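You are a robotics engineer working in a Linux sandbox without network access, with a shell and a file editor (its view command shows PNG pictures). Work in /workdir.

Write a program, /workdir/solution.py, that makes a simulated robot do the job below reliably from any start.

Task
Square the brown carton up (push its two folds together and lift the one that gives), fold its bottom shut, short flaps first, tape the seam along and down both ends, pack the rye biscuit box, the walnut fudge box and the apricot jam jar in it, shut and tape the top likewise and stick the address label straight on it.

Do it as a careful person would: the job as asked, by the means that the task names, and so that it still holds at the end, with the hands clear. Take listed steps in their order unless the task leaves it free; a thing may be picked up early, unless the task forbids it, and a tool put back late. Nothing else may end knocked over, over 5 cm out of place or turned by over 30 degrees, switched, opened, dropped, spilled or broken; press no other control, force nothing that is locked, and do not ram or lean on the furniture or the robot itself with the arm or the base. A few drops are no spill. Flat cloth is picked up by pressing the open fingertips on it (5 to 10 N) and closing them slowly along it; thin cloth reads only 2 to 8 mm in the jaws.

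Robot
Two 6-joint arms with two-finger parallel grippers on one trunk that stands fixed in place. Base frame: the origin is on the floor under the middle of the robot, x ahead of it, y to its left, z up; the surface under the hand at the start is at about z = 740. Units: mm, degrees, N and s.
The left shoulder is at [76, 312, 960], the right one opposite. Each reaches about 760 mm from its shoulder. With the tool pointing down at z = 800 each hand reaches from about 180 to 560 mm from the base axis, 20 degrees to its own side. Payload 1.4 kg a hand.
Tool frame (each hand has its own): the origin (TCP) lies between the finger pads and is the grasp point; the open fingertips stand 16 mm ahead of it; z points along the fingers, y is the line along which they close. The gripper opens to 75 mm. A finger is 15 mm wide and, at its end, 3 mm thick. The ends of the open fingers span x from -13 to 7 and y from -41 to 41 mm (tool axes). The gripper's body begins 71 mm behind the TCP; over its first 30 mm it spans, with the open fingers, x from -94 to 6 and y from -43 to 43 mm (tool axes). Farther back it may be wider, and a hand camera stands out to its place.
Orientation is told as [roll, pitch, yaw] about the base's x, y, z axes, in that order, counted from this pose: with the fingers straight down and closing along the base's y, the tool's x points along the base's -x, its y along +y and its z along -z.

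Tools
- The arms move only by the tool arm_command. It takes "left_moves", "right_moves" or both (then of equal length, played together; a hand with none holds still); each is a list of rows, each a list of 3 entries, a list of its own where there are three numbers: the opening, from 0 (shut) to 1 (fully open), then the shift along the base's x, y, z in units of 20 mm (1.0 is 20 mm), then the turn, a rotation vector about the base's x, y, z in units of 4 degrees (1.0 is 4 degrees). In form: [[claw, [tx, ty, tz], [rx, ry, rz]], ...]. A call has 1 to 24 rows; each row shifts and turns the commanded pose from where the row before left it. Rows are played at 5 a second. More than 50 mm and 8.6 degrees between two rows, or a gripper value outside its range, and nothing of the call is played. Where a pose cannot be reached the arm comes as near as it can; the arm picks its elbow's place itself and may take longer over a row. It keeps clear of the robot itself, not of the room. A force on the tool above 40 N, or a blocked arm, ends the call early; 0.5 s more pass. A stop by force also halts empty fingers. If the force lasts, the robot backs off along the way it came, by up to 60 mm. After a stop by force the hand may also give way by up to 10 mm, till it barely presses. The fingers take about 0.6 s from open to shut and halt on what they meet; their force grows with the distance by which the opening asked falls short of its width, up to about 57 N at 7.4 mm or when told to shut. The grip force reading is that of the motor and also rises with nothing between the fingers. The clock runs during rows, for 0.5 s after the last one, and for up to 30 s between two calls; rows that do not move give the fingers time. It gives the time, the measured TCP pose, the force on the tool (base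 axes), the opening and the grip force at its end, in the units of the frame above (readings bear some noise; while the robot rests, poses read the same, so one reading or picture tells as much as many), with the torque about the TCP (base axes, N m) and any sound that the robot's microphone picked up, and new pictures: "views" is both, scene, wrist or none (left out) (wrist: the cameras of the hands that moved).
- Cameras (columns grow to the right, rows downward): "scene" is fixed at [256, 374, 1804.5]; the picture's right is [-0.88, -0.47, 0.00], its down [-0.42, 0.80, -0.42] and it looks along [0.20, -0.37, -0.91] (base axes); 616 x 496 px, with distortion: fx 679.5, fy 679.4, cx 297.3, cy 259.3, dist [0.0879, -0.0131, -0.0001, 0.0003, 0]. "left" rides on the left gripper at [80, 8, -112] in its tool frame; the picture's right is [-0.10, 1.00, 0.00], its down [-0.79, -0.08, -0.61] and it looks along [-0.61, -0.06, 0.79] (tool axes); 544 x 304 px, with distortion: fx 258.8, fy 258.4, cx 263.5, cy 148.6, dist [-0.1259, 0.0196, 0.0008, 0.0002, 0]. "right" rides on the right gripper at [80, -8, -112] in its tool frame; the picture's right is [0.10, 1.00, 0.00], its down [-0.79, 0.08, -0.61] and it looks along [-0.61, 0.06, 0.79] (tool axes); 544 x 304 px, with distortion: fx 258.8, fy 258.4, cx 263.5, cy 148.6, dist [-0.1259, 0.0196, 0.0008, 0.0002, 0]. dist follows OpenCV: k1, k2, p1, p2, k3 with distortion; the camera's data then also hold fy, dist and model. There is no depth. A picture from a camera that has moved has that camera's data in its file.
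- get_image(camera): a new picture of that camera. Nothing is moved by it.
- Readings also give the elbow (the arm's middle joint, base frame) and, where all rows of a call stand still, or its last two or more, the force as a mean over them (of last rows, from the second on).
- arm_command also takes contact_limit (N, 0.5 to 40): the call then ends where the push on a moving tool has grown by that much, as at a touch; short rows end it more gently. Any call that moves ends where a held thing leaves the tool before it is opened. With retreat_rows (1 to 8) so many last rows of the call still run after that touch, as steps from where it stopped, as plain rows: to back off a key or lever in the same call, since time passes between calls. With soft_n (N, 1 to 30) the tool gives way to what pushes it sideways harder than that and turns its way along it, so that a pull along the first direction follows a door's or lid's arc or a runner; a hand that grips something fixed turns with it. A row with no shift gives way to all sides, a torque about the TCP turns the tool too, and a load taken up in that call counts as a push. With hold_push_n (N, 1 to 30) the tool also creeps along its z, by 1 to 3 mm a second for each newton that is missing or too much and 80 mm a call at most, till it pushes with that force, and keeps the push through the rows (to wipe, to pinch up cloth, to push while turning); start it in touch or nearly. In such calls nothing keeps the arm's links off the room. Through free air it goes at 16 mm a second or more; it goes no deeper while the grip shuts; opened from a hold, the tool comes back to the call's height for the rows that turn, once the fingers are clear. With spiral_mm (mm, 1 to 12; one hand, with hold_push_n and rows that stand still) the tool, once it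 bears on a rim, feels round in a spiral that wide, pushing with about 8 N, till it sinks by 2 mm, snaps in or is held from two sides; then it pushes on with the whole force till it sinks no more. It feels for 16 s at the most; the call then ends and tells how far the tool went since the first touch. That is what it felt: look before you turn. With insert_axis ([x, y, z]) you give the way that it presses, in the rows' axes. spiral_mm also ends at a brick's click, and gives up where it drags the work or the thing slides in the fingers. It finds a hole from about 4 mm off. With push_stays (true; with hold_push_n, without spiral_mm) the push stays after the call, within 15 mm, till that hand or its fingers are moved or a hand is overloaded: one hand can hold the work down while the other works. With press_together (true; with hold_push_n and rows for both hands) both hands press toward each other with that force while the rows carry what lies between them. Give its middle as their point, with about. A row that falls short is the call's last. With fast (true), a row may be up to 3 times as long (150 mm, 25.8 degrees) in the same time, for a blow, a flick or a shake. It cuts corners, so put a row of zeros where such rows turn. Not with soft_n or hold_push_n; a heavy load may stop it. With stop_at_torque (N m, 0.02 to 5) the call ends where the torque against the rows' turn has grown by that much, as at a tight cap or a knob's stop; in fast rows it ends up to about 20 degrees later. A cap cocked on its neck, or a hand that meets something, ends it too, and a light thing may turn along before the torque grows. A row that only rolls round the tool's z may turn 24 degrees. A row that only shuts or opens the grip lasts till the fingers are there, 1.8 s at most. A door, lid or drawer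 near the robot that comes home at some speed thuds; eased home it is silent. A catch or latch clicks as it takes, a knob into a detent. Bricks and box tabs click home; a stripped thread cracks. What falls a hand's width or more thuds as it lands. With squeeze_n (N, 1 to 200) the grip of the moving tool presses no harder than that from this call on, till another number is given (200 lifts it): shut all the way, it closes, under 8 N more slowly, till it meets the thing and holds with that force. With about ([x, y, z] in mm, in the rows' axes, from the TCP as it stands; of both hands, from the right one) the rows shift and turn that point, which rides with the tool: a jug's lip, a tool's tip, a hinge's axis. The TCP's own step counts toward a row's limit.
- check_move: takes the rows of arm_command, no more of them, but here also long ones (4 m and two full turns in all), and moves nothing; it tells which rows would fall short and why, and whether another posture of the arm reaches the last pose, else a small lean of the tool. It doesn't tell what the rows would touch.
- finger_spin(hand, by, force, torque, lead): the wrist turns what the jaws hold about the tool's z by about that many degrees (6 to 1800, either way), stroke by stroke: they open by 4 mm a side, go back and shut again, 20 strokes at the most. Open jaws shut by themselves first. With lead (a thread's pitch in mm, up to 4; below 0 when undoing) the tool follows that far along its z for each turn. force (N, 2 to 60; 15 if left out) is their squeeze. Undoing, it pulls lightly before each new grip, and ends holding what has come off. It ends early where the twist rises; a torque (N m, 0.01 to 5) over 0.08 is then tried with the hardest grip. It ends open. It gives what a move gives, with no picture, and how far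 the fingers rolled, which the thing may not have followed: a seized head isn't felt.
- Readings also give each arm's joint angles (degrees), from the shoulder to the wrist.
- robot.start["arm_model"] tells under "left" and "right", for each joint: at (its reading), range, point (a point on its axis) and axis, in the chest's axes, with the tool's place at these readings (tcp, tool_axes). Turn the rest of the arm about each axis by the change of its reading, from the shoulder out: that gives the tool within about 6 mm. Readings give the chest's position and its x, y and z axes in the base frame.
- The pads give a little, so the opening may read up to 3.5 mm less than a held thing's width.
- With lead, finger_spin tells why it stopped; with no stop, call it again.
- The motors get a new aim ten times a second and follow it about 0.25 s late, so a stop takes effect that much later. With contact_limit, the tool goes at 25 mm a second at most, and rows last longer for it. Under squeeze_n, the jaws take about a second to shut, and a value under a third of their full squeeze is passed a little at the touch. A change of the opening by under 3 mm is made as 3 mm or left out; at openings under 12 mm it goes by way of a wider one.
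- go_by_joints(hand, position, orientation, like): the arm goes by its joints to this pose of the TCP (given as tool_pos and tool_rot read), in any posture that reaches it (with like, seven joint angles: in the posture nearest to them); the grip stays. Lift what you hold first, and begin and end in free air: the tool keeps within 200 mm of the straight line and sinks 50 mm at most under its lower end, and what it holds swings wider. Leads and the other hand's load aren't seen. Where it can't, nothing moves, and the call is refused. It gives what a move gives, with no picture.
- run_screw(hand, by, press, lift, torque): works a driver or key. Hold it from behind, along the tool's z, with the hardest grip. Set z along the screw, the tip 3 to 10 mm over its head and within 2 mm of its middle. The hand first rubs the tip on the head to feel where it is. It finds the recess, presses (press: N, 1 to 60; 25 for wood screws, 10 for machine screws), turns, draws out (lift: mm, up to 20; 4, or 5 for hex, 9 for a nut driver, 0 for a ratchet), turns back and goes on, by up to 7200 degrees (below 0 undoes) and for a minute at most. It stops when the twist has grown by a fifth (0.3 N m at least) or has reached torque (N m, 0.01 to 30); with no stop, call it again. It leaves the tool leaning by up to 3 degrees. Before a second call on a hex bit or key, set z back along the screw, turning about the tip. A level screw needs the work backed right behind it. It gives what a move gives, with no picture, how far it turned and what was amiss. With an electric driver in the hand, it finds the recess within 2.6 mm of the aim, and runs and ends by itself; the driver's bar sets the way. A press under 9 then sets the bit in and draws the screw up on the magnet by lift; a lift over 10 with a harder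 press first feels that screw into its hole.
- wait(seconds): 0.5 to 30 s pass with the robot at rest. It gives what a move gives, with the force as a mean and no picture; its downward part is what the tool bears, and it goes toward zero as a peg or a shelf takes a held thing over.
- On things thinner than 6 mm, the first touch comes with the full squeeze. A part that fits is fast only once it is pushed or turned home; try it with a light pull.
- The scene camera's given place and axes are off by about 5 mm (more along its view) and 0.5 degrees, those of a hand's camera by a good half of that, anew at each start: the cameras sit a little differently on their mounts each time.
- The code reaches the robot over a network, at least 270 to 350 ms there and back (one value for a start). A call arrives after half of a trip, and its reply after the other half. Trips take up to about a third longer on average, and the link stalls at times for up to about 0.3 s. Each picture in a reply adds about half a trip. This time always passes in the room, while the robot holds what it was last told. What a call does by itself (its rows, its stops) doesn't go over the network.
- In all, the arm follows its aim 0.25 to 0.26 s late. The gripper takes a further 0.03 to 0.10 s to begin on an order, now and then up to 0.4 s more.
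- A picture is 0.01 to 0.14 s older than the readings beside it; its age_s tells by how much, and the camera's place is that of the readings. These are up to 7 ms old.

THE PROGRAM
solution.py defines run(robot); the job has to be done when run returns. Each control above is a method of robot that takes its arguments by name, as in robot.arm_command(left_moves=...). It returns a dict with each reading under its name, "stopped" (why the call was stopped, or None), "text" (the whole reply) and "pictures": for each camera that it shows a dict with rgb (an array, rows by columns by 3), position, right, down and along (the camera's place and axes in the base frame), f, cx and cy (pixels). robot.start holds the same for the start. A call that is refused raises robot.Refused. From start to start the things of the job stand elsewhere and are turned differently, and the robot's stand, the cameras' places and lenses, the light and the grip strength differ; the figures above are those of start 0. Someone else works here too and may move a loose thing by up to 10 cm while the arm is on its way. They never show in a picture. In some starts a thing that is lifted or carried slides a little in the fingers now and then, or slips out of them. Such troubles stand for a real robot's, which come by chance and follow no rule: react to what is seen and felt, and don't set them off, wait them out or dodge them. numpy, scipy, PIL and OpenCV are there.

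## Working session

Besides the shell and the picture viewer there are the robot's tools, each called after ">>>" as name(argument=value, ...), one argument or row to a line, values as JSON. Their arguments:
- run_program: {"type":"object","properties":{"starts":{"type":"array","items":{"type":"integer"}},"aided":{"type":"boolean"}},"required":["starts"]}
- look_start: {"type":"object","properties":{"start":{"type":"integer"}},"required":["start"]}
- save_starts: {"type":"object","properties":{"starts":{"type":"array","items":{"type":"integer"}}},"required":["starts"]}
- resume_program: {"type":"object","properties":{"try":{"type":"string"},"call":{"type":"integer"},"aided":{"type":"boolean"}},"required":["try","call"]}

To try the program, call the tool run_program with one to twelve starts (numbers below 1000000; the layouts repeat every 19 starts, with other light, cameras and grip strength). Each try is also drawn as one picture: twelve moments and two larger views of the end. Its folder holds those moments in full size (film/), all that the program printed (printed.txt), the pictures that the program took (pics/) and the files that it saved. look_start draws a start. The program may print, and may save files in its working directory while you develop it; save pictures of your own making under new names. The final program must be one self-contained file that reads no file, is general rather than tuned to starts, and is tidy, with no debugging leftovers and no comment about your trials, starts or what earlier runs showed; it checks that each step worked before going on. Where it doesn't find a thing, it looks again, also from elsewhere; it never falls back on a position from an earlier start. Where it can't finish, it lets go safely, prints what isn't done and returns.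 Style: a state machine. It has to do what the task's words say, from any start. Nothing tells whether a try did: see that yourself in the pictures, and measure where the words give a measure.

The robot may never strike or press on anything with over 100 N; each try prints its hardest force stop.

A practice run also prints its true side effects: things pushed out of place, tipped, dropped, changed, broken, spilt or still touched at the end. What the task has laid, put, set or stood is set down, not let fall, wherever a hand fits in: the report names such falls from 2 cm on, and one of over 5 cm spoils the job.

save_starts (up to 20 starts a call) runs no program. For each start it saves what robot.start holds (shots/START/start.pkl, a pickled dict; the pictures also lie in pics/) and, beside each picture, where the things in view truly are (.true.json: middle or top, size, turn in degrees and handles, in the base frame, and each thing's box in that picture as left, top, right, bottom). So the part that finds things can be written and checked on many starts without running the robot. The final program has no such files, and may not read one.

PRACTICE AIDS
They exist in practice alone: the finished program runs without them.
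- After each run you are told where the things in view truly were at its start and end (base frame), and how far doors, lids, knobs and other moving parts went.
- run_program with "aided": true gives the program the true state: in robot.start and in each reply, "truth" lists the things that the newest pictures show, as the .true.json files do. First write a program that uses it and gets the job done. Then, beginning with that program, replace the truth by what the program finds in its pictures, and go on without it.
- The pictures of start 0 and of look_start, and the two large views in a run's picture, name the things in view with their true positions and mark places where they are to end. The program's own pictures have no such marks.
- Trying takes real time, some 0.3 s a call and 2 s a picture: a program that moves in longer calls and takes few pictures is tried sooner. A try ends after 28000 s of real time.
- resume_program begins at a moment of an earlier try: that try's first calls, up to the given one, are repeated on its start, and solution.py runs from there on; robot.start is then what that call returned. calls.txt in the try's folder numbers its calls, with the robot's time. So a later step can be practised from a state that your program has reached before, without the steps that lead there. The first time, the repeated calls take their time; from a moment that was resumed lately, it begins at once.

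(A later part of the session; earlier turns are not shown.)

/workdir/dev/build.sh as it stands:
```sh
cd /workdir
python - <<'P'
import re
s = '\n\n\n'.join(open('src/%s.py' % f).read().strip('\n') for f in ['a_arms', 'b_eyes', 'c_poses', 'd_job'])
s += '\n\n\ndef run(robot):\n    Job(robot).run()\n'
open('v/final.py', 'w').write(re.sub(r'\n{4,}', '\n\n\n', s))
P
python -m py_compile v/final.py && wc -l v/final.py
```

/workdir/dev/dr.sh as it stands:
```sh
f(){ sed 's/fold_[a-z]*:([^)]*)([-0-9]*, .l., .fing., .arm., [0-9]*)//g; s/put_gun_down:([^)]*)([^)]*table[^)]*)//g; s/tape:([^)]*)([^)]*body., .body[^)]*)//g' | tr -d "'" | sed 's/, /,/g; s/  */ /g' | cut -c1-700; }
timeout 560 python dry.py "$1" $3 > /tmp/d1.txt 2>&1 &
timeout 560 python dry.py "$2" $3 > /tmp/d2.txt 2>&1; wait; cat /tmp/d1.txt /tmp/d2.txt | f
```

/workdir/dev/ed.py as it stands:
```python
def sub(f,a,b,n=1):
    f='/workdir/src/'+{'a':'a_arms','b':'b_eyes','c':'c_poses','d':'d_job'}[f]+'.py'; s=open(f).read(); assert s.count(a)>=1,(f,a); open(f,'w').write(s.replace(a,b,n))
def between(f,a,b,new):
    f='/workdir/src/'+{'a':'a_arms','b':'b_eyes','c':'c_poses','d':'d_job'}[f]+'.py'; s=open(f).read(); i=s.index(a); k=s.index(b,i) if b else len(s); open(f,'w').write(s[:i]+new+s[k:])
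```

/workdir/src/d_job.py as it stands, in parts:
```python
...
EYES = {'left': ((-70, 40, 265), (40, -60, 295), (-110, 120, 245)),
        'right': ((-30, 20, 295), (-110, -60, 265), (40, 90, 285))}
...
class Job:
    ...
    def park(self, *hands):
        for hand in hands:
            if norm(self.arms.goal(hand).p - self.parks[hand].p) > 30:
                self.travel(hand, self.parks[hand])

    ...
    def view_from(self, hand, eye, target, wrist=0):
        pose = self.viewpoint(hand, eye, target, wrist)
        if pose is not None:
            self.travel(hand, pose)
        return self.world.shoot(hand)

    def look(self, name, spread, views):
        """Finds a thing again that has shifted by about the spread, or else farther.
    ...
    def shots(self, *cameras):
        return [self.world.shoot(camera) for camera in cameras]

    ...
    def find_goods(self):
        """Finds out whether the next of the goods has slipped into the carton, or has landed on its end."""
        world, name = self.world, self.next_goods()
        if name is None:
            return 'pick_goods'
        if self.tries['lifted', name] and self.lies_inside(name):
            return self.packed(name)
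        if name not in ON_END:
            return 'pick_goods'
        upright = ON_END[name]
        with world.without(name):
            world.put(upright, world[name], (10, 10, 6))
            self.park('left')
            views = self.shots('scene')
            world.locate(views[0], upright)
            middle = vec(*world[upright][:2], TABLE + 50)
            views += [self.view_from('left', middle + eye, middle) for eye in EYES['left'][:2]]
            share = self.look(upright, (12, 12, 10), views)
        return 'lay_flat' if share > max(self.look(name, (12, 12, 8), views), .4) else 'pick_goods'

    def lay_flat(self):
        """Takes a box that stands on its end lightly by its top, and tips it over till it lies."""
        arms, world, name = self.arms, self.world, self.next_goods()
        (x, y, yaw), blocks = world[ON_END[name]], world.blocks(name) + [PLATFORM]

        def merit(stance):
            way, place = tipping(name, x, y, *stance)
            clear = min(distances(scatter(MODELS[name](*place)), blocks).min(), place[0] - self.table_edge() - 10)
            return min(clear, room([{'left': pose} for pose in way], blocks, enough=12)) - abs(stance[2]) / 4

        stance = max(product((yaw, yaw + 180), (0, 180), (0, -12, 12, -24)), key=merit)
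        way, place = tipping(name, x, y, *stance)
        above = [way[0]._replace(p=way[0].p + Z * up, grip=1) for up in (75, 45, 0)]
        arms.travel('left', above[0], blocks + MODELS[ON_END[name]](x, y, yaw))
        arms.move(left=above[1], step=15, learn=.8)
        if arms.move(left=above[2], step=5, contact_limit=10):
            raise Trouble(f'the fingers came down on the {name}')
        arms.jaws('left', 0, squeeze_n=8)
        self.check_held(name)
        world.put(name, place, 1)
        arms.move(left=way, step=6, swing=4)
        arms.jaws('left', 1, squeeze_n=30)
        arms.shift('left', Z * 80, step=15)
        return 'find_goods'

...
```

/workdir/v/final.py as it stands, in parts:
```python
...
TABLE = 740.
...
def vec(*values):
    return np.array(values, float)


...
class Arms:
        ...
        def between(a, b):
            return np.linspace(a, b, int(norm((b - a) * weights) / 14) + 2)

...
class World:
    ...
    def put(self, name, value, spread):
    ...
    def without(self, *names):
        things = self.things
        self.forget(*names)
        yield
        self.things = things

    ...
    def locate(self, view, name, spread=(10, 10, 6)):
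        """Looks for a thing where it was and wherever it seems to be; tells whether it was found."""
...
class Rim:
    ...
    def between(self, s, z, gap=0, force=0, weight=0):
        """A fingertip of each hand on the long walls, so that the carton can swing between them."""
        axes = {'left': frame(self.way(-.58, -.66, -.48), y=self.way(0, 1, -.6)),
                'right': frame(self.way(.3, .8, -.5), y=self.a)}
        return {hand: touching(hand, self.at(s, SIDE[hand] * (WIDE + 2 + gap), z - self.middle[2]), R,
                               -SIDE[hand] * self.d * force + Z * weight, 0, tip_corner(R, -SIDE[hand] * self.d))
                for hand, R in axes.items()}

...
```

>>> run_program(
  starts=[176,12,3,18,2],
  aided=true,
)

```text
start 176: the program ran to its end; ended at 239 s after 103 calls; force stops 0; side effects: parcel is still touched; picture: runs/153_start176/film.png
truly, at the start (base frame, mm): brown carton middle [350.0, 81.0, 742.0], turned -110.0 degrees; rye biscuit box middle [416.0, 293.0, 760.0], turned -73.0 degrees; brown carton inside top [306.0, 97.0, 818.0], turned -110.0 degrees; walnut fudge box middle [315.0, 315.0, 758.0], turned -76.0 degrees; apricot jam jar middle [513.0, 317.0, 765.0], turned -59.0 degrees; address label middle [439.0, -262.0, 815.0], turned -82.0 degrees; brown carton back wall middle [298.0, -60.0, 751.0], turned to 178.0 degrees (shut 90.0, open 0.0); brown carton back bottom flap middle [212.0, -28.0, 751.0], turned to 0.0 degrees (shut 90.0, open 0.0); brown carton left bottom flap middle [277.0, 135.0, 748.0], turned to 0.0 degrees (shut 90.0, open 0.0); brown carton back top flap middle [384.0, -91.0, 751.0], turned to 0.0 degrees (shut 90.0, open 0.0); brown carton front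 bottom flap middle [265.0, 113.0, 742.0], turned to 0.0 degrees (shut 90.0, open 0.0); brown carton left wall middle [359.0, 105.0, 748.0], turned to 2.0 degrees (shut 90.0, open 0.0); brown carton front top flap middle [436.0, 49.0, 742.0], turned to 0.0 degrees (shut 90.0, open 0.0); brown carton left top flap middle [441.0, 74.0, 748.0], turned to 0.0 degrees (shut 90.0, open 0.0); label feeder middle [469.0, -257.0, 777.0], turned -82.0 degrees; parcel leaflet middle [660.0, 48.0, 873.0], turned -91.0 degrees
truly, at the end (base frame, mm): brown carton middle [370.0, 117.0, 742.0], turned -108.0 degrees; rye biscuit box middle [420.0, 409.0, 760.0], turned -72.0 degrees; brown carton inside top [325.0, 131.0, 818.0], turned -108.0 degrees; walnut fudge box middle [315.0, 315.0, 758.0], turned -76.0 degrees; apricot jam jar middle [510.0, 347.0, 765.0], turned -58.0 degrees; address label middle [439.0, -262.0, 815.0], turned -82.0 degrees; brown carton left wall middle [380.0, 150.0, 782.0], turned to 29.1 degrees (shut 90.0, open 0.0); brown carton left bottom flap middle [297.0, 177.0, 782.0], turned to 0.0 degrees (shut 90.0, open 0.0); brown carton front bottom flap middle [283.0, 144.0, 743.0], turned to 1.3 degrees (shut 90.0, open 0.0); brown carton back wall middle [330.0, -8.0, 819.0], turned to 150.9 degrees (shut 90.0, open 0.0); brown carton right wall middle [319.0, -42.0, 779.0], turned to 29.1 degrees (shut 90.0, open 0.0); brown carton left top flap middle [464.0, 124.0, 782.0], turned to 0.0 degrees (shut 90.0, open 0.0); brown carton right bottom flap middle [236.0, -15.0, 778.0], turned to 0.0 degrees (shut 90.0, open 0.0); brown carton back bottom flap middle [243.0, 20.0, 819.0], turned to 0.0 degrees (shut 90.0, open 0.0); brown carton front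 top flap middle [457.0, 89.0, 742.0], turned to 0.1 degrees (shut 90.0, open 0.0); brown carton right top flap middle [402.0, -69.0, 778.0], turned to 0.0 degrees (shut 90.0, open 0.0)
truly, parts that move: brown carton back wall turns from 90 (shut) to 0 (open) degrees: 178 at the start, 82.2 to 178 on the way, 150.9 at the end; brown carton back bottom flap turns from 90 (shut) to 0 (open) degrees: 0 at the start, 0 to 0 on the way, 0 at the end; brown carton left bottom flap turns from 90 (shut) to 0 (open) degrees: 0 at the start, 0 to 0 on the way, 0 at the end; brown carton back top flap turns from 90 (shut) to 0 (open) degrees: 0 at the start, 0 to 0 on the way, 0 at the end; brown carton front bottom flap turns from 90 (shut) to 0 (open) degrees: 0 at the start, 0 to 1.4 on the way, 1.3 at the end; brown carton left wall turns from 90 (shut) to 0 (open) degrees: 2 at the start, 2 to 97.8 on the way, 29.1 at the end; brown carton front top flap turns from 90 (shut) to 0 (open) degrees: 0 at the start, 0 to 0.1 on the way, 0.1 at the end; brown carton left top flap turns from 90 (shut) to 0 (open) degrees: 0 at the start, 0 to 0 on the way, 0 at the end
overbend 1 {'left': array([-1.3,  0.5, -0.2,  2.9,  1.7, -1.4]), 'right': array([ 1.8, -0.3, -0.4, -0.9, -0.8, -1.6])}

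start 12: the program ran to its end; ended at 216 s after 85 calls; force stops 0; side effects: none; picture: runs/153_start12/film.png
truly, at the start (base frame, mm): brown carton middle [476.0, 146.0, 742.0], turned -64.0 degrees; rye biscuit box middle [523.0, 358.0, 760.0], turned -103.0 degrees; brown carton inside top [433.0, 125.0, 818.0], turned -64.0 degrees; walnut fudge box middle [379.0, 365.0, 758.0], turned -123.0 degrees; apricot jam jar middle [616.0, 320.0, 765.0], turned -95.0 degrees; address label middle [549.0, -178.0, 815.0], turned -116.0 degrees; brown carton front bottom flap middle [394.0, 106.0, 742.0], turned to 0.0 degrees (shut 90.0, open 0.0); brown carton back bottom flap middle [460.0, -29.0, 751.0], turned to 0.0 degrees (shut 90.0, open 0.0); brown carton left bottom flap middle [386.0, 130.0, 748.0], turned to 0.0 degrees (shut 90.0, open 0.0); brown carton left wall middle [465.0, 168.0, 748.0], turned to 2.0 degrees (shut 90.0, open 0.0); brown carton left top flap middle [543.0, 207.0, 748.0], turned to 0.0 degrees (shut 90.0, open 0.0); brown carton back wall middle [542.0, 11.0, 751.0], turned to 178.0 degrees (shut 90.0, open 0.0); brown carton front top flap middle [558.0, 186.0, 742.0], turned to 0.0 degrees (shut 90.0, open 0.0); label feeder middle [577.0, -191.0, 777.0], turned -116.0 degrees; brown carton back top flap middle [624.0, 51.0, 751.0], turned to 0.0 degrees (shut 90.0, open 0.0)
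truly, at the end (base frame, mm): brown carton middle [476.0, 146.0, 742.0], turned -64.0 degrees; rye biscuit box middle [523.0, 358.0, 760.0], turned -103.0 degrees; brown carton inside top [433.0, 125.0, 818.0], turned -64.0 degrees; walnut fudge box middle [378.0, 362.0, 758.0], turned -123.0 degrees; apricot jam jar middle [616.0, 320.0, 765.0], turned -95.0 degrees; address label middle [549.0, -178.0, 815.0], turned -116.0 degrees; red tape gun middle [478.0, -383.0, 769.0], turned -1.0 degrees; brown carton left wall middle [465.0, 168.0, 748.0], turned to 2.0 degrees (shut 90.0, open 0.0)
truly, parts that move: brown carton front bottom flap turns from 90 (shut) to 0 (open) degrees: 0 at the start, 0 to 0 on the way, 0 at the end; brown carton back bottom flap turns from 90 (shut) to 0 (open) degrees: 0 at the start, 0 to 0 on the way, 0 at the end; brown carton left bottom flap turns from 90 (shut) to 0 (open) degrees: 0 at the start, 0 to 0 on the way, 0 at the end; brown carton left wall turns from 90 (shut) to 0 (open) degrees: 2 at the start, 2 to 2 on the way, 2 at the end; brown carton left top flap turns from 90 (shut) to 0 (open) degrees: 0 at the start, 0 to 0 on the way, 0 at the end; brown carton back wall turns from 90 (shut) to 0 (open) degrees: 178 at the start, 178 to 178 on the way, 178 at the end; brown carton front top flap turns from 90 (shut) to 0 (open) degrees: 0 at the start, 0 to 0 on the way, 0 at the end; brown carton back top flap turns from 90 (shut) to 0 (open) degrees: 0 at the start, 0 to 0 on the way, 0 at the end
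(11, 'walnut fudge box', 180, 0, 30)
   look ox on end 0.59 (327,304,-122) (339,305,792,-33,90)
 [54] look walnut  NO true(339,305,-33) err(29,59,-90) s8/45 l0/30 l1/51 l0/32 l0/49 s1/45
   look fudge box 0 (368,364,-123) (339,305,792,-33,90)
find_goods -> lay_flat (339,305,792,-33,90) 75
lay_flat -> find_goods (378,364,758,-123,0) 75
 [69] look walnut  NO true(-,-,-) err(-,-,-) s14/45 l5/29 l4/24 l5/29 l10/34 s9/42
   look ox on end 0 (371,367,58) (378,364,758,-123,0)
   look fudge box 0.62 (367,363,58) (378,364,758,-123,0)
find_goods -> pick_goods (378,364,758,-123,0) 75
   look fudge box 0.55 (368,362,58) (378,364,758,-123,0)
   look fudge box 0.86 (367,364,58) (378,364,758,-123,0)
pick_goods -> pack (380,363,844,-123,0) 52

start 3: the program ran to its end; ended at 238 s after 87 calls; force stops 0; side effects: none; picture: runs/153_start3/film.png
truly, at the start (base frame, mm): brown carton middle [370.0, 34.0, 742.0], turned -107.0 degrees; rye biscuit box middle [405.0, 309.0, 760.0], turned -98.0 degrees; brown carton inside top [325.0, 48.0, 818.0], turned -107.0 degrees; walnut fudge box middle [267.0, 320.0, 758.0], turned -115.0 degrees; apricot jam jar middle [531.0, 243.0, 765.0], turned -63.0 degrees; address label middle [465.0, -250.0, 815.0], turned -79.0 degrees; brown carton back bottom flap middle [238.0, -82.0, 751.0], turned to 0.0 degrees (shut 90.0, open 0.0); brown carton back wall middle [325.0, -109.0, 751.0], turned to 178.0 degrees (shut 90.0, open 0.0); brown carton front bottom flap middle [283.0, 61.0, 742.0], turned to 0.0 degrees (shut 90.0, open 0.0); brown carton left bottom flap middle [294.0, 84.0, 748.0], turned to 0.0 degrees (shut 90.0, open 0.0); brown carton left wall middle [378.0, 58.0, 748.0], turned to 2.0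 degrees (shut 90.0, open 0.0); brown carton back top flap middle [412.0, -137.0, 751.0], turned to 0.0 degrees (shut 90.0, open 0.0); brown carton front top flap middle [457.0, 6.0, 742.0], turned to 0.0 degrees (shut 90.0, open 0.0); brown carton left top flap middle [461.0, 31.0, 748.0], turned to 0.0 degrees (shut 90.0, open 0.0); label feeder middle [495.0, -244.0, 777.0], turned -79.0 degrees; red tape gun middle [379.0, -414.0, 769.0], turned 8.0 degrees
truly, at the end (base frame, mm): rye biscuit box middle [401.0, 310.0, 760.0], turned -100.0 degrees; brown carton inside top [325.0, 48.0, 818.0], turned -107.0 degrees; walnut fudge box middle [267.0, 320.0, 758.0], turned -115.0 degrees; apricot jam jar middle [531.0, 243.0, 765.0], turned -63.0 degrees; address label middle [465.0, -250.0, 815.0], turned -79.0 degrees; red tape gun middle [379.0, -414.0, 769.0], turned 8.0 degrees; label feeder middle [495.0, -244.0, 777.0], turned -79.0 degrees; brown carton right top flap middle [401.0, -160.0, 744.0], turned to -0.0 degrees (shut 90.0, open 0.0)
truly, parts that move: brown carton back bottom flap turns from 90 (shut) to 0 (open) degrees: 0 at the start, 0 to 0 on the way, 0 at the end; brown carton back wall turns from 90 (shut) to 0 (open) degrees: 178 at the start, 178 to 178 on the way, 178 at the end; brown carton front bottom flap turns from 90 (shut) to 0 (open) degrees: 0 at the start, 0 to 0 on the way, 0 at the end; brown carton left bottom flap turns from 90 (shut) to 0 (open) degrees: 0 at the start, 0 to 0 on the way, 0 at the end; brown carton left wall turns from 90 (shut) to 0 (open) degrees: 2 at the start, 2 to 2 on the way, 2 at the end; brown carton back top flap turns from 90 (shut) to 0 (open) degrees: 0 at the start, 0 to 0 on the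 way, 0 at the end; brown carton front top flap turns from 90 (shut) to 0 (open) degrees: 0 at the start, 0 to 0 on the way, 0 at the end; brown carton left top flap turns from 90 (shut) to 0 (open) degrees: 0 at the start, 0 to 0 on the way, 0 at the end
(np.float64(7.399891039668972), 'rye biscuit box', 0, 180, 50)
   look ox on end 0.6 (427,380,-100) (416,385,797,-9,90)
 [56] look rye bis NO true(416,385,-9) err(-3,-82,90) s1/32 l0/60 l2/38 l0/59 l1/38 s0/32
   look scuit box 0 (413,303,-99) (416,385,797,-9,90)
find_goods -> lay_flat (416,385,797,-9,90) 75
lay_flat -> find_goods (402,311,760,-100,0) 74
 [71] look rye bis NO true(-,-,-) err(-,-,-) s7/17 l0/33 l5/33 l3/30 l0/40 s0/17
   look ox on end 0 (383,276,-99) (402,311,760,-100,0)
   look scuit box 0.47 (411,305,-101) (402,311,760,-100,0)
find_goods -> pick_goods (402,311,760,-100,0) 74
   look scuit box 0.36 (410,306,-100) (402,311,760,-100,0)
   look scuit box 1.0 (414,307,-101) (402,311,760,-100,0)
pick_goods -> pack (400,310,845,-100,0) 54

start 18: the program ran to its end; ended at 220 s after 85 calls; force stops 0; side effects: none; picture: runs/153_start18/film.png
truly, at the start (base frame, mm): brown carton middle [353.0, 165.0, 742.0], turned -87.0 degrees; rye biscuit box middle [407.0, 386.0, 760.0], turned -98.0 degrees; brown carton inside top [306.0, 162.0, 818.0], turned -87.0 degrees; walnut fudge box middle [280.0, 408.0, 758.0], turned -69.0 degrees; apricot jam jar middle [518.0, 412.0, 765.0], turned -79.0 degrees; address label middle [448.0, -140.0, 815.0], turned -92.0 degrees; brown carton back bottom flap middle [270.0, 10.0, 751.0], turned to 0.0 degrees (shut 90.0, open 0.0); brown carton back wall middle [361.0, 15.0, 751.0], turned to 178.0 degrees (shut 90.0, open 0.0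); brown carton front bottom flap middle [262.0, 159.0, 742.0], turned to 0.0 degrees (shut 90.0, open 0.0); brown carton left bottom flap middle [264.0, 185.0, 748.0], turned to 0.0 degrees (shut 90.0, open 0.0); brown carton left wall middle [352.0, 190.0, 748.0], turned to 2.0 degrees (shut 90.0, open 0.0); brown carton back top flap middle [453.0, 20.0, 751.0], turned to 0.0 degrees (shut 90.0, open 0.0); brown carton front top flap middle [444.0, 170.0, 742.0], turned to 0.0 degrees (shut 90.0, open 0.0); brown carton left top flap middle [439.0, 195.0, 748.0], turned to 0.0 degrees (shut 90.0, open 0.0); label feeder middle [478.0, -141.0, 777.0], turned -92.0 degrees; parcel leaflet middle [673.0, 76.0, 873.0], turned -95.0 degrees
truly, at the end (base frame, mm): rye biscuit box middle [407.0, 386.0, 760.0], turned -98.0 degrees; brown carton inside top [306.0, 162.0, 818.0], turned -87.0 degrees; walnut fudge box middle [332.0, 514.0, 766.0], turned 22.0 degrees; apricot jam jar middle [518.0, 412.0, 765.0], turned -79.0 degrees; address label middle [448.0, -140.0, 815.0], turned -92.0 degrees; red tape gun middle [476.0, -349.0, 769.0], turned -17.0 degrees; brown carton left bottom flap middle [264.0, 185.0, 748.0], turned to 0.0 degrees (shut 90.0, open 0.0); brown carton left wall middle [352.0, 190.0, 748.0], turned to 2.0 degrees (shut 90.0, open 0.0); brown carton front bottom flap middle [262.0, 159.0, 742.0], turned to 0.0 degrees (shut 90.0, open 0.0); brown carton left top flap middle [439.0, 195.0, 748.0], turned to 0.0 degrees (shut 90.0, open 0.0); brown carton front top flap middle [444.0, 170.0, 742.0], turned to 0.0 degrees (shut 90.0, open 0.0)
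truly, parts that move: brown carton back bottom flap turns from 90 (shut) to 0 (open) degrees: 0 at the start, 0 to 0 on the way, 0 at the end; brown carton back wall turns from 90 (shut) to 0 (open) degrees: 178 at the start, 178 to 178 on the way, 178 at the end; brown carton front bottom flap turns from 90 (shut) to 0 (open) degrees: 0 at the start, 0 to 0 on the way, 0 at the end; brown carton left bottom flap turns from 90 (shut) to 0 (open) degrees: 0 at the start, 0 to 0 on the way, 0 at the end; brown carton left wall turns from 90 (shut) to 0 (open) degrees: 2 at the start, 2 to 2 on the way, 2 at the end; brown carton back top flap turns from 90 (shut) to 0 (open) degrees: 0 at the start, 0 to 0 on the way, 0 at the end; brown carton front top flap turns from 90 (shut) to 0 (open) degrees: 0 at the start, 0 to 0 on the way, 0 at the end; brown carton left top flap turns from 90 (shut) to 0 (open) degrees: 0 at the start, 0 to 0 on the way, 0 at the end
(11, 'walnut fudge box', 0, 180, 30)
   look ox on end 0.4 (261,485,-160) (256,476,792,-68,90)
 [55] look walnut  NO true(256,476,-68) err(25,-68,-1) s2/32 l0/45 l0/32 l15/62 l0/36 s3/38
   look fudge box 0 (281,408,-69) (256,476,792,-68,90)
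find_goods -> lay_flat (256,476,792,-68,90) 74
lay_flat -> find_goods (333,511,766,21,90) 75
 [69] look walnut  NO true(-,-,-) err(-,-,-) s5/33 l12/67 l4/24 l13/67 l4/24 s4/31
   look ox on end 0 (327,510,20) (333,511,766,21,90)
   look fudge box 0.42 (334,521,21) (333,511,766,21,90)
find_goods -> pick_goods (333,511,766,21,90) 75
   look fudge box 0.52 (336,519,20) (333,511,766,21,90)
   look fudge box 0.56 (341,521,20) (333,511,766,21,90)
pick_goods -> pack (330,511,853,22,90) 36

start 2: the program ran to its end; ended at 228 s after 87 calls; force stops 0; side effects: none; picture: runs/153_start2/film.png
truly, at the start (base frame, mm): brown carton middle [382.0, 147.0, 742.0], turned -86.0 degrees; rye biscuit box middle [450.0, 390.0, 760.0], turned -90.0 degrees; brown carton inside top [335.0, 144.0, 818.0], turned -86.0 degrees; walnut fudge box middle [356.0, 426.0, 758.0], turned 100.0 degrees; apricot jam jar middle [545.0, 380.0, 765.0], turned -90.0 degrees; address label middle [535.0, -170.0, 815.0], turned -90.0 degrees; brown carton back bottom flap middle [301.0, -8.0, 751.0], turned to 0.0 degrees (shut 90.0, open 0.0); brown carton back wall middle [392.0, -2.0, 751.0], turned to 178.0 degrees (shut 90.0, open 0.0); brown carton front bottom flap middle [291.0, 141.0, 742.0], turned to 0.0 degrees (shut 90.0, open 0.0); brown carton left bottom flap middle [293.0, 167.0, 748.0], turned to 0.0 degrees (shut 90.0, open 0.0); brown carton left wall middle [380.0, 172.0, 748.0], turned to 2.0 degrees (shut 90.0, open 0.0); brown carton back top flap middle [483.0, 4.0, 751.0], turned to 0.0 degrees (shut 90.0, open 0.0); brown carton left top flap middle [468.0, 178.0, 748.0], turned to 0.0 degrees (shut 90.0, open 0.0); brown carton front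 top flap middle [473.0, 153.0, 742.0], turned to 0.0 degrees (shut 90.0, open 0.0); label feeder middle [565.0, -170.0, 777.0], turned -90.0 degrees; red tape gun middle [436.0, -305.0, 769.0], turned 0.0 degrees
truly, at the end (base frame, mm): brown carton middle [382.0, 147.0, 742.0], turned -86.0 degrees; rye biscuit box middle [448.0, 390.0, 760.0], turned -89.0 degrees; brown carton inside top [335.0, 144.0, 818.0], turned -86.0 degrees; walnut fudge box middle [356.0, 426.0, 758.0], turned 100.0 degrees; apricot jam jar middle [545.0, 380.0, 765.0], turned -90.0 degrees; address label middle [535.0, -170.0, 815.0], turned -90.0 degrees; red tape gun middle [436.0, -305.0, 769.0], turned 0.0 degrees; brown carton left bottom flap middle [293.0, 167.0, 748.0], turned to 0.0 degrees (shut 90.0, open 0.0); brown carton left wall middle [380.0, 172.0, 748.0], turned to 2.0 degrees (shut 90.0, open 0.0); brown carton front bottom flap middle [291.0, 141.0, 742.0], turned to 0.0 degrees (shut 90.0, open 0.0); brown carton left top flap middle [468.0, 178.0, 748.0], turned to 0.0 degrees (shut 90.0, open 0.0)
truly, parts that move: brown carton back bottom flap turns from 90 (shut) to 0 (open) degrees: 0 at the start, 0 to 0 on the way, 0 at the end; brown carton back wall turns from 90 (shut) to 0 (open) degrees: 178 at the start, 178 to 178 on the way, 178 at the end; brown carton front bottom flap turns from 90 (shut) to 0 (open) degrees: 0 at the start, 0 to 0 on the way, 0 at the end; brown carton left bottom flap turns from 90 (shut) to 0 (open) degrees: 0 at the start, 0 to 0 on the way, 0 at the end; brown carton left wall turns from 90 (shut) to 0 (open) degrees: 2 at the start, 2 to 2 on the way, 2 at the end; brown carton back top flap turns from 90 (shut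) to 0 (open) degrees: 0 at the start, 0 to 0 on the way, 0 at the end; brown carton left top flap turns from 90 (shut) to 0 (open) degrees: 0 at the start, 0 to 0 on the way, 0 at the end; brown carton front top flap turns from 90 (shut) to 0 (open) degrees: 0 at the start, 0 to 0 on the way, 0 at the end
(10, 'rye biscuit box', 180, 0, 40)
   look ox on end 0.49 (445,318,-89) (451,312,797,0,90)
 [56] look rye bis NO true(451,312,0) err(-9,84,-90) s3/45 l4/61 l0/38 l2/61 l0/38 s2/45
   look scuit box 0 (442,396,-90) (451,312,797,0,90)
find_goods -> lay_flat (451,312,797,0,90) 75
lay_flat -> find_goods (450,389,760,-89,0) 74
 [71] look rye bis NO true(-,-,-) err(-,-,-) s6/45 l5/61 l0/31 l5/64 l3/31 s2/45
   look ox on end 0 (444,396,91) (450,389,760,-89,0)
   look scuit box 0.51 (443,395,91) (450,389,760,-89,0)
find_goods -> pick_goods (450,389,760,-89,0) 74
   look scuit box 0.38 (446,395,86) (450,389,760,-89,0)
   look scuit box 1.0 (446,395,90) (450,389,760,-89,0)
pick_goods -> pack (449,389,845,-89,0) 54
```

```bash
cd /workdir/dev; python - <<'E'
from ed import *
between('d',"        if name not in ON_END:\n","    def lay_flat(self):",'''        if name not in ON_END or self.tries['failed', 'lay_flat', self.end] > 2:
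            return 'pick_goods'
        upright, found = ON_END[name], []
        with world.without(name):
            world.put(upright, world[name], (10, 10, 6))
            self.park('left')
            views = self.shots('scene')
            world.locate(views[0], upright)
            middle = vec(*world[upright][:2], TABLE + 50)
            views += [self.view_from('left', middle + eye, middle) for eye in EYES['left'][:2]]
            for turned in (0, 90):
                world.put(upright, world[upright] + Z * turned, 1)
                found.append((self.look(upright, (12, 12, 10), views), *world[upright]))
            share, *place = max(found)
            world.put(upright, place, 1)
        return 'lay_flat' if share > max(self.look(name, (12, 12, 8), views), .36) else 'pick_goods'

''')
E
cd ..; grep -n "def find_goods" -A56 src/d_job.py; bash dev/build.sh; awk 'length>120' v/final.py | wc -l; cd dev; timeout 200 bash dr.sh "[12]" "[5]"
```

```text
1131:    def find_goods(self):
1132-        """Finds out whether the next of the goods has slipped into the carton, or has landed on its end."""
1133-        world, name = self.world, self.next_goods()
1134-        if name is None:
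1135-            return 'pick_goods'
1136-        if self.tries['lifted', name] and self.lies_inside(name):
1137-            return self.packed(name)
1138-        if name not in ON_END or self.tries['failed', 'lay_flat', self.end] > 2:
1139-            return 'pick_goods'
1140-        upright, found = ON_END[name], []
1141-        with world.without(name):
1142-            world.put(upright, world[name], (10, 10, 6))
1143-            self.park('left')
1144-            views = self.shots('scene')
1145-            world.locate(views[0], upright)
1146-            middle = vec(*world[upright][:2], TABLE + 50)
1147-            views += [self.view_from('left', middle + eye, middle) for eye in EYES['left'][:2]]
1148-            for turned in (0, 90):
1149-                world.put(upright, world[upright] + Z * turned, 1)
1150-                found.append((self.look(upright, (12, 12, 10), views), *world[upright]))
1151-            share, *place = max(found)
1152-            world.put(upright, place, 1)
1153-        return 'lay_flat' if share > max(self.look(name, (12, 12, 8), views), .36) else 'pick_goods'
1154-
1155-    def lay_flat(self):
1156-        """Takes a box that stands on its end lightly by its top, and tips it over till it lies."""
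1157-        arms, world, name = self.arms, self.world, self.next_goods()
1158-        (x, y, yaw), blocks = world[ON_END[name]], world.blocks(name) + [PLATFORM]
1159-
1160-        def merit(stance):
1161-            way, place = tipping(name, x, y, *stance)
1162-            clear = min(distances(scatter(MODELS[name](*place)), blocks).min(), place[0] - self.table_edge() - 10)
1163-            return min(clear, room([{'left': pose} for pose in way], blocks, enough=12)) - abs(stance[2]) / 4
1164-
1165-        stance = max(product((yaw, yaw + 180), (0, 180), (0, -12, 12, -24)), key=merit)
1166-        way, place = tipping(name, x, y, *stance)
1167-        above = [way[0]._replace(p=way[0].p + Z * up, grip=1) for up in (75, 45, 0)]
1168-        arms.travel('left', above[0], blocks + MODELS[ON_END[name]](x, y, yaw))
1169-        arms.move(left=above[1], step=15, learn=.8)
1170-        if arms.move(left=above[2], step=5, contact_limit=10):
1171-            raise Trouble(f'the fingers came down on the {name}')
1172-        arms.jaws('left', 0, squeeze_n=8)
1173-        self.check_held(name)
1174-        world.put(name, place, 1)
1175-        arms.move(left=way, step=6, swing=4)
1176-        arms.jaws('left', 1, squeeze_n=30)
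1177-        arms.shift('left', Z * 80, step=15)
1178-        return 'find_goods'
1179-
1180-    def packed(self, name):
1181-        self.world.forget(name)
1182-        self.tick(f'pack the {name}')
1183-        return 'pick_goods'
1184-
1185-    # ------------------------------------------------------------ labelling
1186-
1187-    def shows_paper(self, view, spots):
2722 v/final.py
0
12 0 [448. 32. 150.] 3100 r(523,358,-103)0 square:(35,l,4,168)(-3,l,fing,table,209) stop:(0,l,4,3053)(42,l,upper,body,3048) (-45,8,-28) r(523,448,-78)
5 0 [410. 5. 144.] 3246 r(416,293,-73)0 a(513,317,-59)0 square:(20,r,3,267)(-3,l,fing,table,261) stand_up:(1,r,4,524)(18,r,fing,body,491) tape:(14,r,6,1016)(1,r,wrist,body,1195) stop:(0,l,4,3200)(42,l,upper,body,3195) (30,37,10) r(386,383,-73) a(513,347,-59)
```

>>> run_program(
  starts=[18],
  aided=true,
)

```text
start 18: the program ran to its end; ended at 229 s after 85 calls; force stops 0; side effects: none; picture: runs/154_start18/film.png
truly, at the start (base frame, mm): brown carton middle [353.0, 165.0, 742.0], turned -87.0 degrees; rye biscuit box middle [407.0, 386.0, 760.0], turned -98.0 degrees; brown carton inside top [306.0, 162.0, 818.0], turned -87.0 degrees; walnut fudge box middle [280.0, 408.0, 758.0], turned -69.0 degrees; apricot jam jar middle [518.0, 412.0, 765.0], turned -79.0 degrees; address label middle [448.0, -140.0, 815.0], turned -92.0 degrees; brown carton back bottom flap middle [270.0, 10.0, 751.0], turned to 0.0 degrees (shut 90.0, open 0.0); brown carton back wall middle [361.0, 15.0, 751.0], turned to 178.0 degrees (shut 90.0, open 0.0); brown carton front bottom flap middle [262.0, 159.0, 742.0], turned to 0.0 degrees (shut 90.0, open 0.0); brown carton left bottom flap middle [264.0, 185.0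, 748.0], turned to 0.0 degrees (shut 90.0, open 0.0); brown carton left wall middle [352.0, 190.0, 748.0], turned to 2.0 degrees (shut 90.0, open 0.0); brown carton back top flap middle [453.0, 20.0, 751.0], turned to 0.0 degrees (shut 90.0, open 0.0); brown carton front top flap middle [444.0, 170.0, 742.0], turned to 0.0 degrees (shut 90.0, open 0.0); brown carton left top flap middle [439.0, 195.0, 748.0], turned to 0.0 degrees (shut 90.0, open 0.0); label feeder middle [478.0, -141.0, 777.0], turned -92.0 degrees; parcel leaflet middle [673.0, 76.0, 873.0], turned -95.0 degrees
truly, at the end (base frame, mm): brown carton middle [353.0, 165.0, 742.0], turned -87.0 degrees; rye biscuit box middle [407.0, 386.0, 760.0], turned -98.0 degrees; brown carton inside top [306.0, 162.0, 818.0], turned -87.0 degrees; walnut fudge box middle [281.0, 409.0, 758.0], turned -70.0 degrees; apricot jam jar middle [518.0, 412.0, 765.0], turned -79.0 degrees; address label middle [448.0, -140.0, 815.0], turned -92.0 degrees; red tape gun middle [476.0, -349.0, 769.0], turned -17.0 degrees; brown carton left bottom flap middle [264.0, 185.0, 748.0], turned to 0.0 degrees (shut 90.0, open 0.0); brown carton left wall middle [352.0, 190.0, 748.0], turned to 2.0 degrees (shut 90.0, open 0.0); brown carton front bottom flap middle [262.0, 159.0, 742.0], turned to 0.0 degrees (shut 90.0, open 0.0); brown carton left top flap middle [439.0, 195.0, 748.0], turned to 0.0 degrees (shut 90.0, open 0.0); brown carton front top flap middle [444.0, 170.0, 742.0], turned to 0.0 degrees (shut 90.0, open 0.0)
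truly, parts that move: brown carton back bottom flap turns from 90 (shut) to 0 (open) degrees: 0 at the start, 0 to 0 on the way, 0 at the end; brown carton back wall turns from 90 (shut) to 0 (open) degrees: 178 at the start, 178 to 178 on the way, 178 at the end; brown carton front bottom flap turns from 90 (shut) to 0 (open) degrees: 0 at the start, 0 to 0 on the way, 0 at the end; brown carton left bottom flap turns from 90 (shut) to 0 (open) degrees: 0 at the start, 0 to 0 on the way, 0 at the end; brown carton left wall turns from 90 (shut) to 0 (open) degrees: 2 at the start, 2 to 2 on the way, 2 at the end; brown carton back top flap turns from 90 (shut) to 0 (open) degrees: 0 at the start, 0 to 0 on the way, 0 at the end; brown carton front top flap turns from 90 (shut) to 0 (open) degrees: 0 at the start, 0 to 0 on the way, 0 at the end; brown carton left top flap turns from 90 (shut) to 0 (open) degrees: 0 at the start, 0 to 0 on the way, 0 at the end
(11, 'walnut fudge box', 0, 180, 30)
   look ox on end 0.51 (257,476,-70) (256,476,792,-69,90)
   look ox on end 0.4 (261,486,21) (256,476,792,-69,90)
 [55] look walnut  NO true(256,476,-69) err(26,-69,0) s2/32 l0/54 l0/32 l16/62 l0/36 s5/39
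   look fudge box 0 (282,407,-69) (256,476,792,-69,90)
find_goods -> lay_flat (256,476,792,-69,90) 74
lay_flat -> find_goods (280,408,758,-70,0) 75
 [69] look walnut  NO true(-,-,-) err(-,-,-) s7/21 l2/53 l0/26 l8/47 l0/26 s2/21
   look ox on end 0 (263,423,-70) (280,408,758,-70,0)
 [69] look walnut  NO true(-,-,-) err(-,-,-) s11/21 l10/60 l5/24 l5/38 l0/24 s0/21
   look ox on end 0 (263,423,20) (280,408,758,-70,0)
   look fudge box 0.58 (282,409,-70) (280,408,758,-70,0)
find_goods -> pick_goods (280,408,758,-70,0) 75
   look fudge box 0.39 (283,408,-70) (280,408,758,-70,0)
   look fudge box 0.76 (283,410,-71) (280,408,758,-70,0)
pick_goods -> pack (279,407,846,-70,0) 52
```

```bash
cd /workdir; cp v/final.py solution.py; cp v/final.py v/sol_155.py; head -12 solution.py; grep -n "open(\|pickle\|truth\|import " solution.py
```

```text
"""Square a carton up, shut and tape it, pack it and label it, with two arms.

Lengths are in mm, angles in degrees, forces in N. The parts, in order: geometry,
the arms, the cameras, what is known of the room, and the job as a state machine.
"""
import re
from collections import Counter, namedtuple
from contextlib import contextmanager, suppress
from itertools import product

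import cv2
import numpy as np
6:import re
7:from collections import Counter, namedtuple
8:from contextlib import contextmanager, suppress
9:from itertools import product
11:import cv2
12:import numpy as np
13:from scipy.ndimage import gaussian_filter1d
14:from scipy.sparse.csgraph import dijkstra
15:from scipy.spatial.transform import Rotation
```

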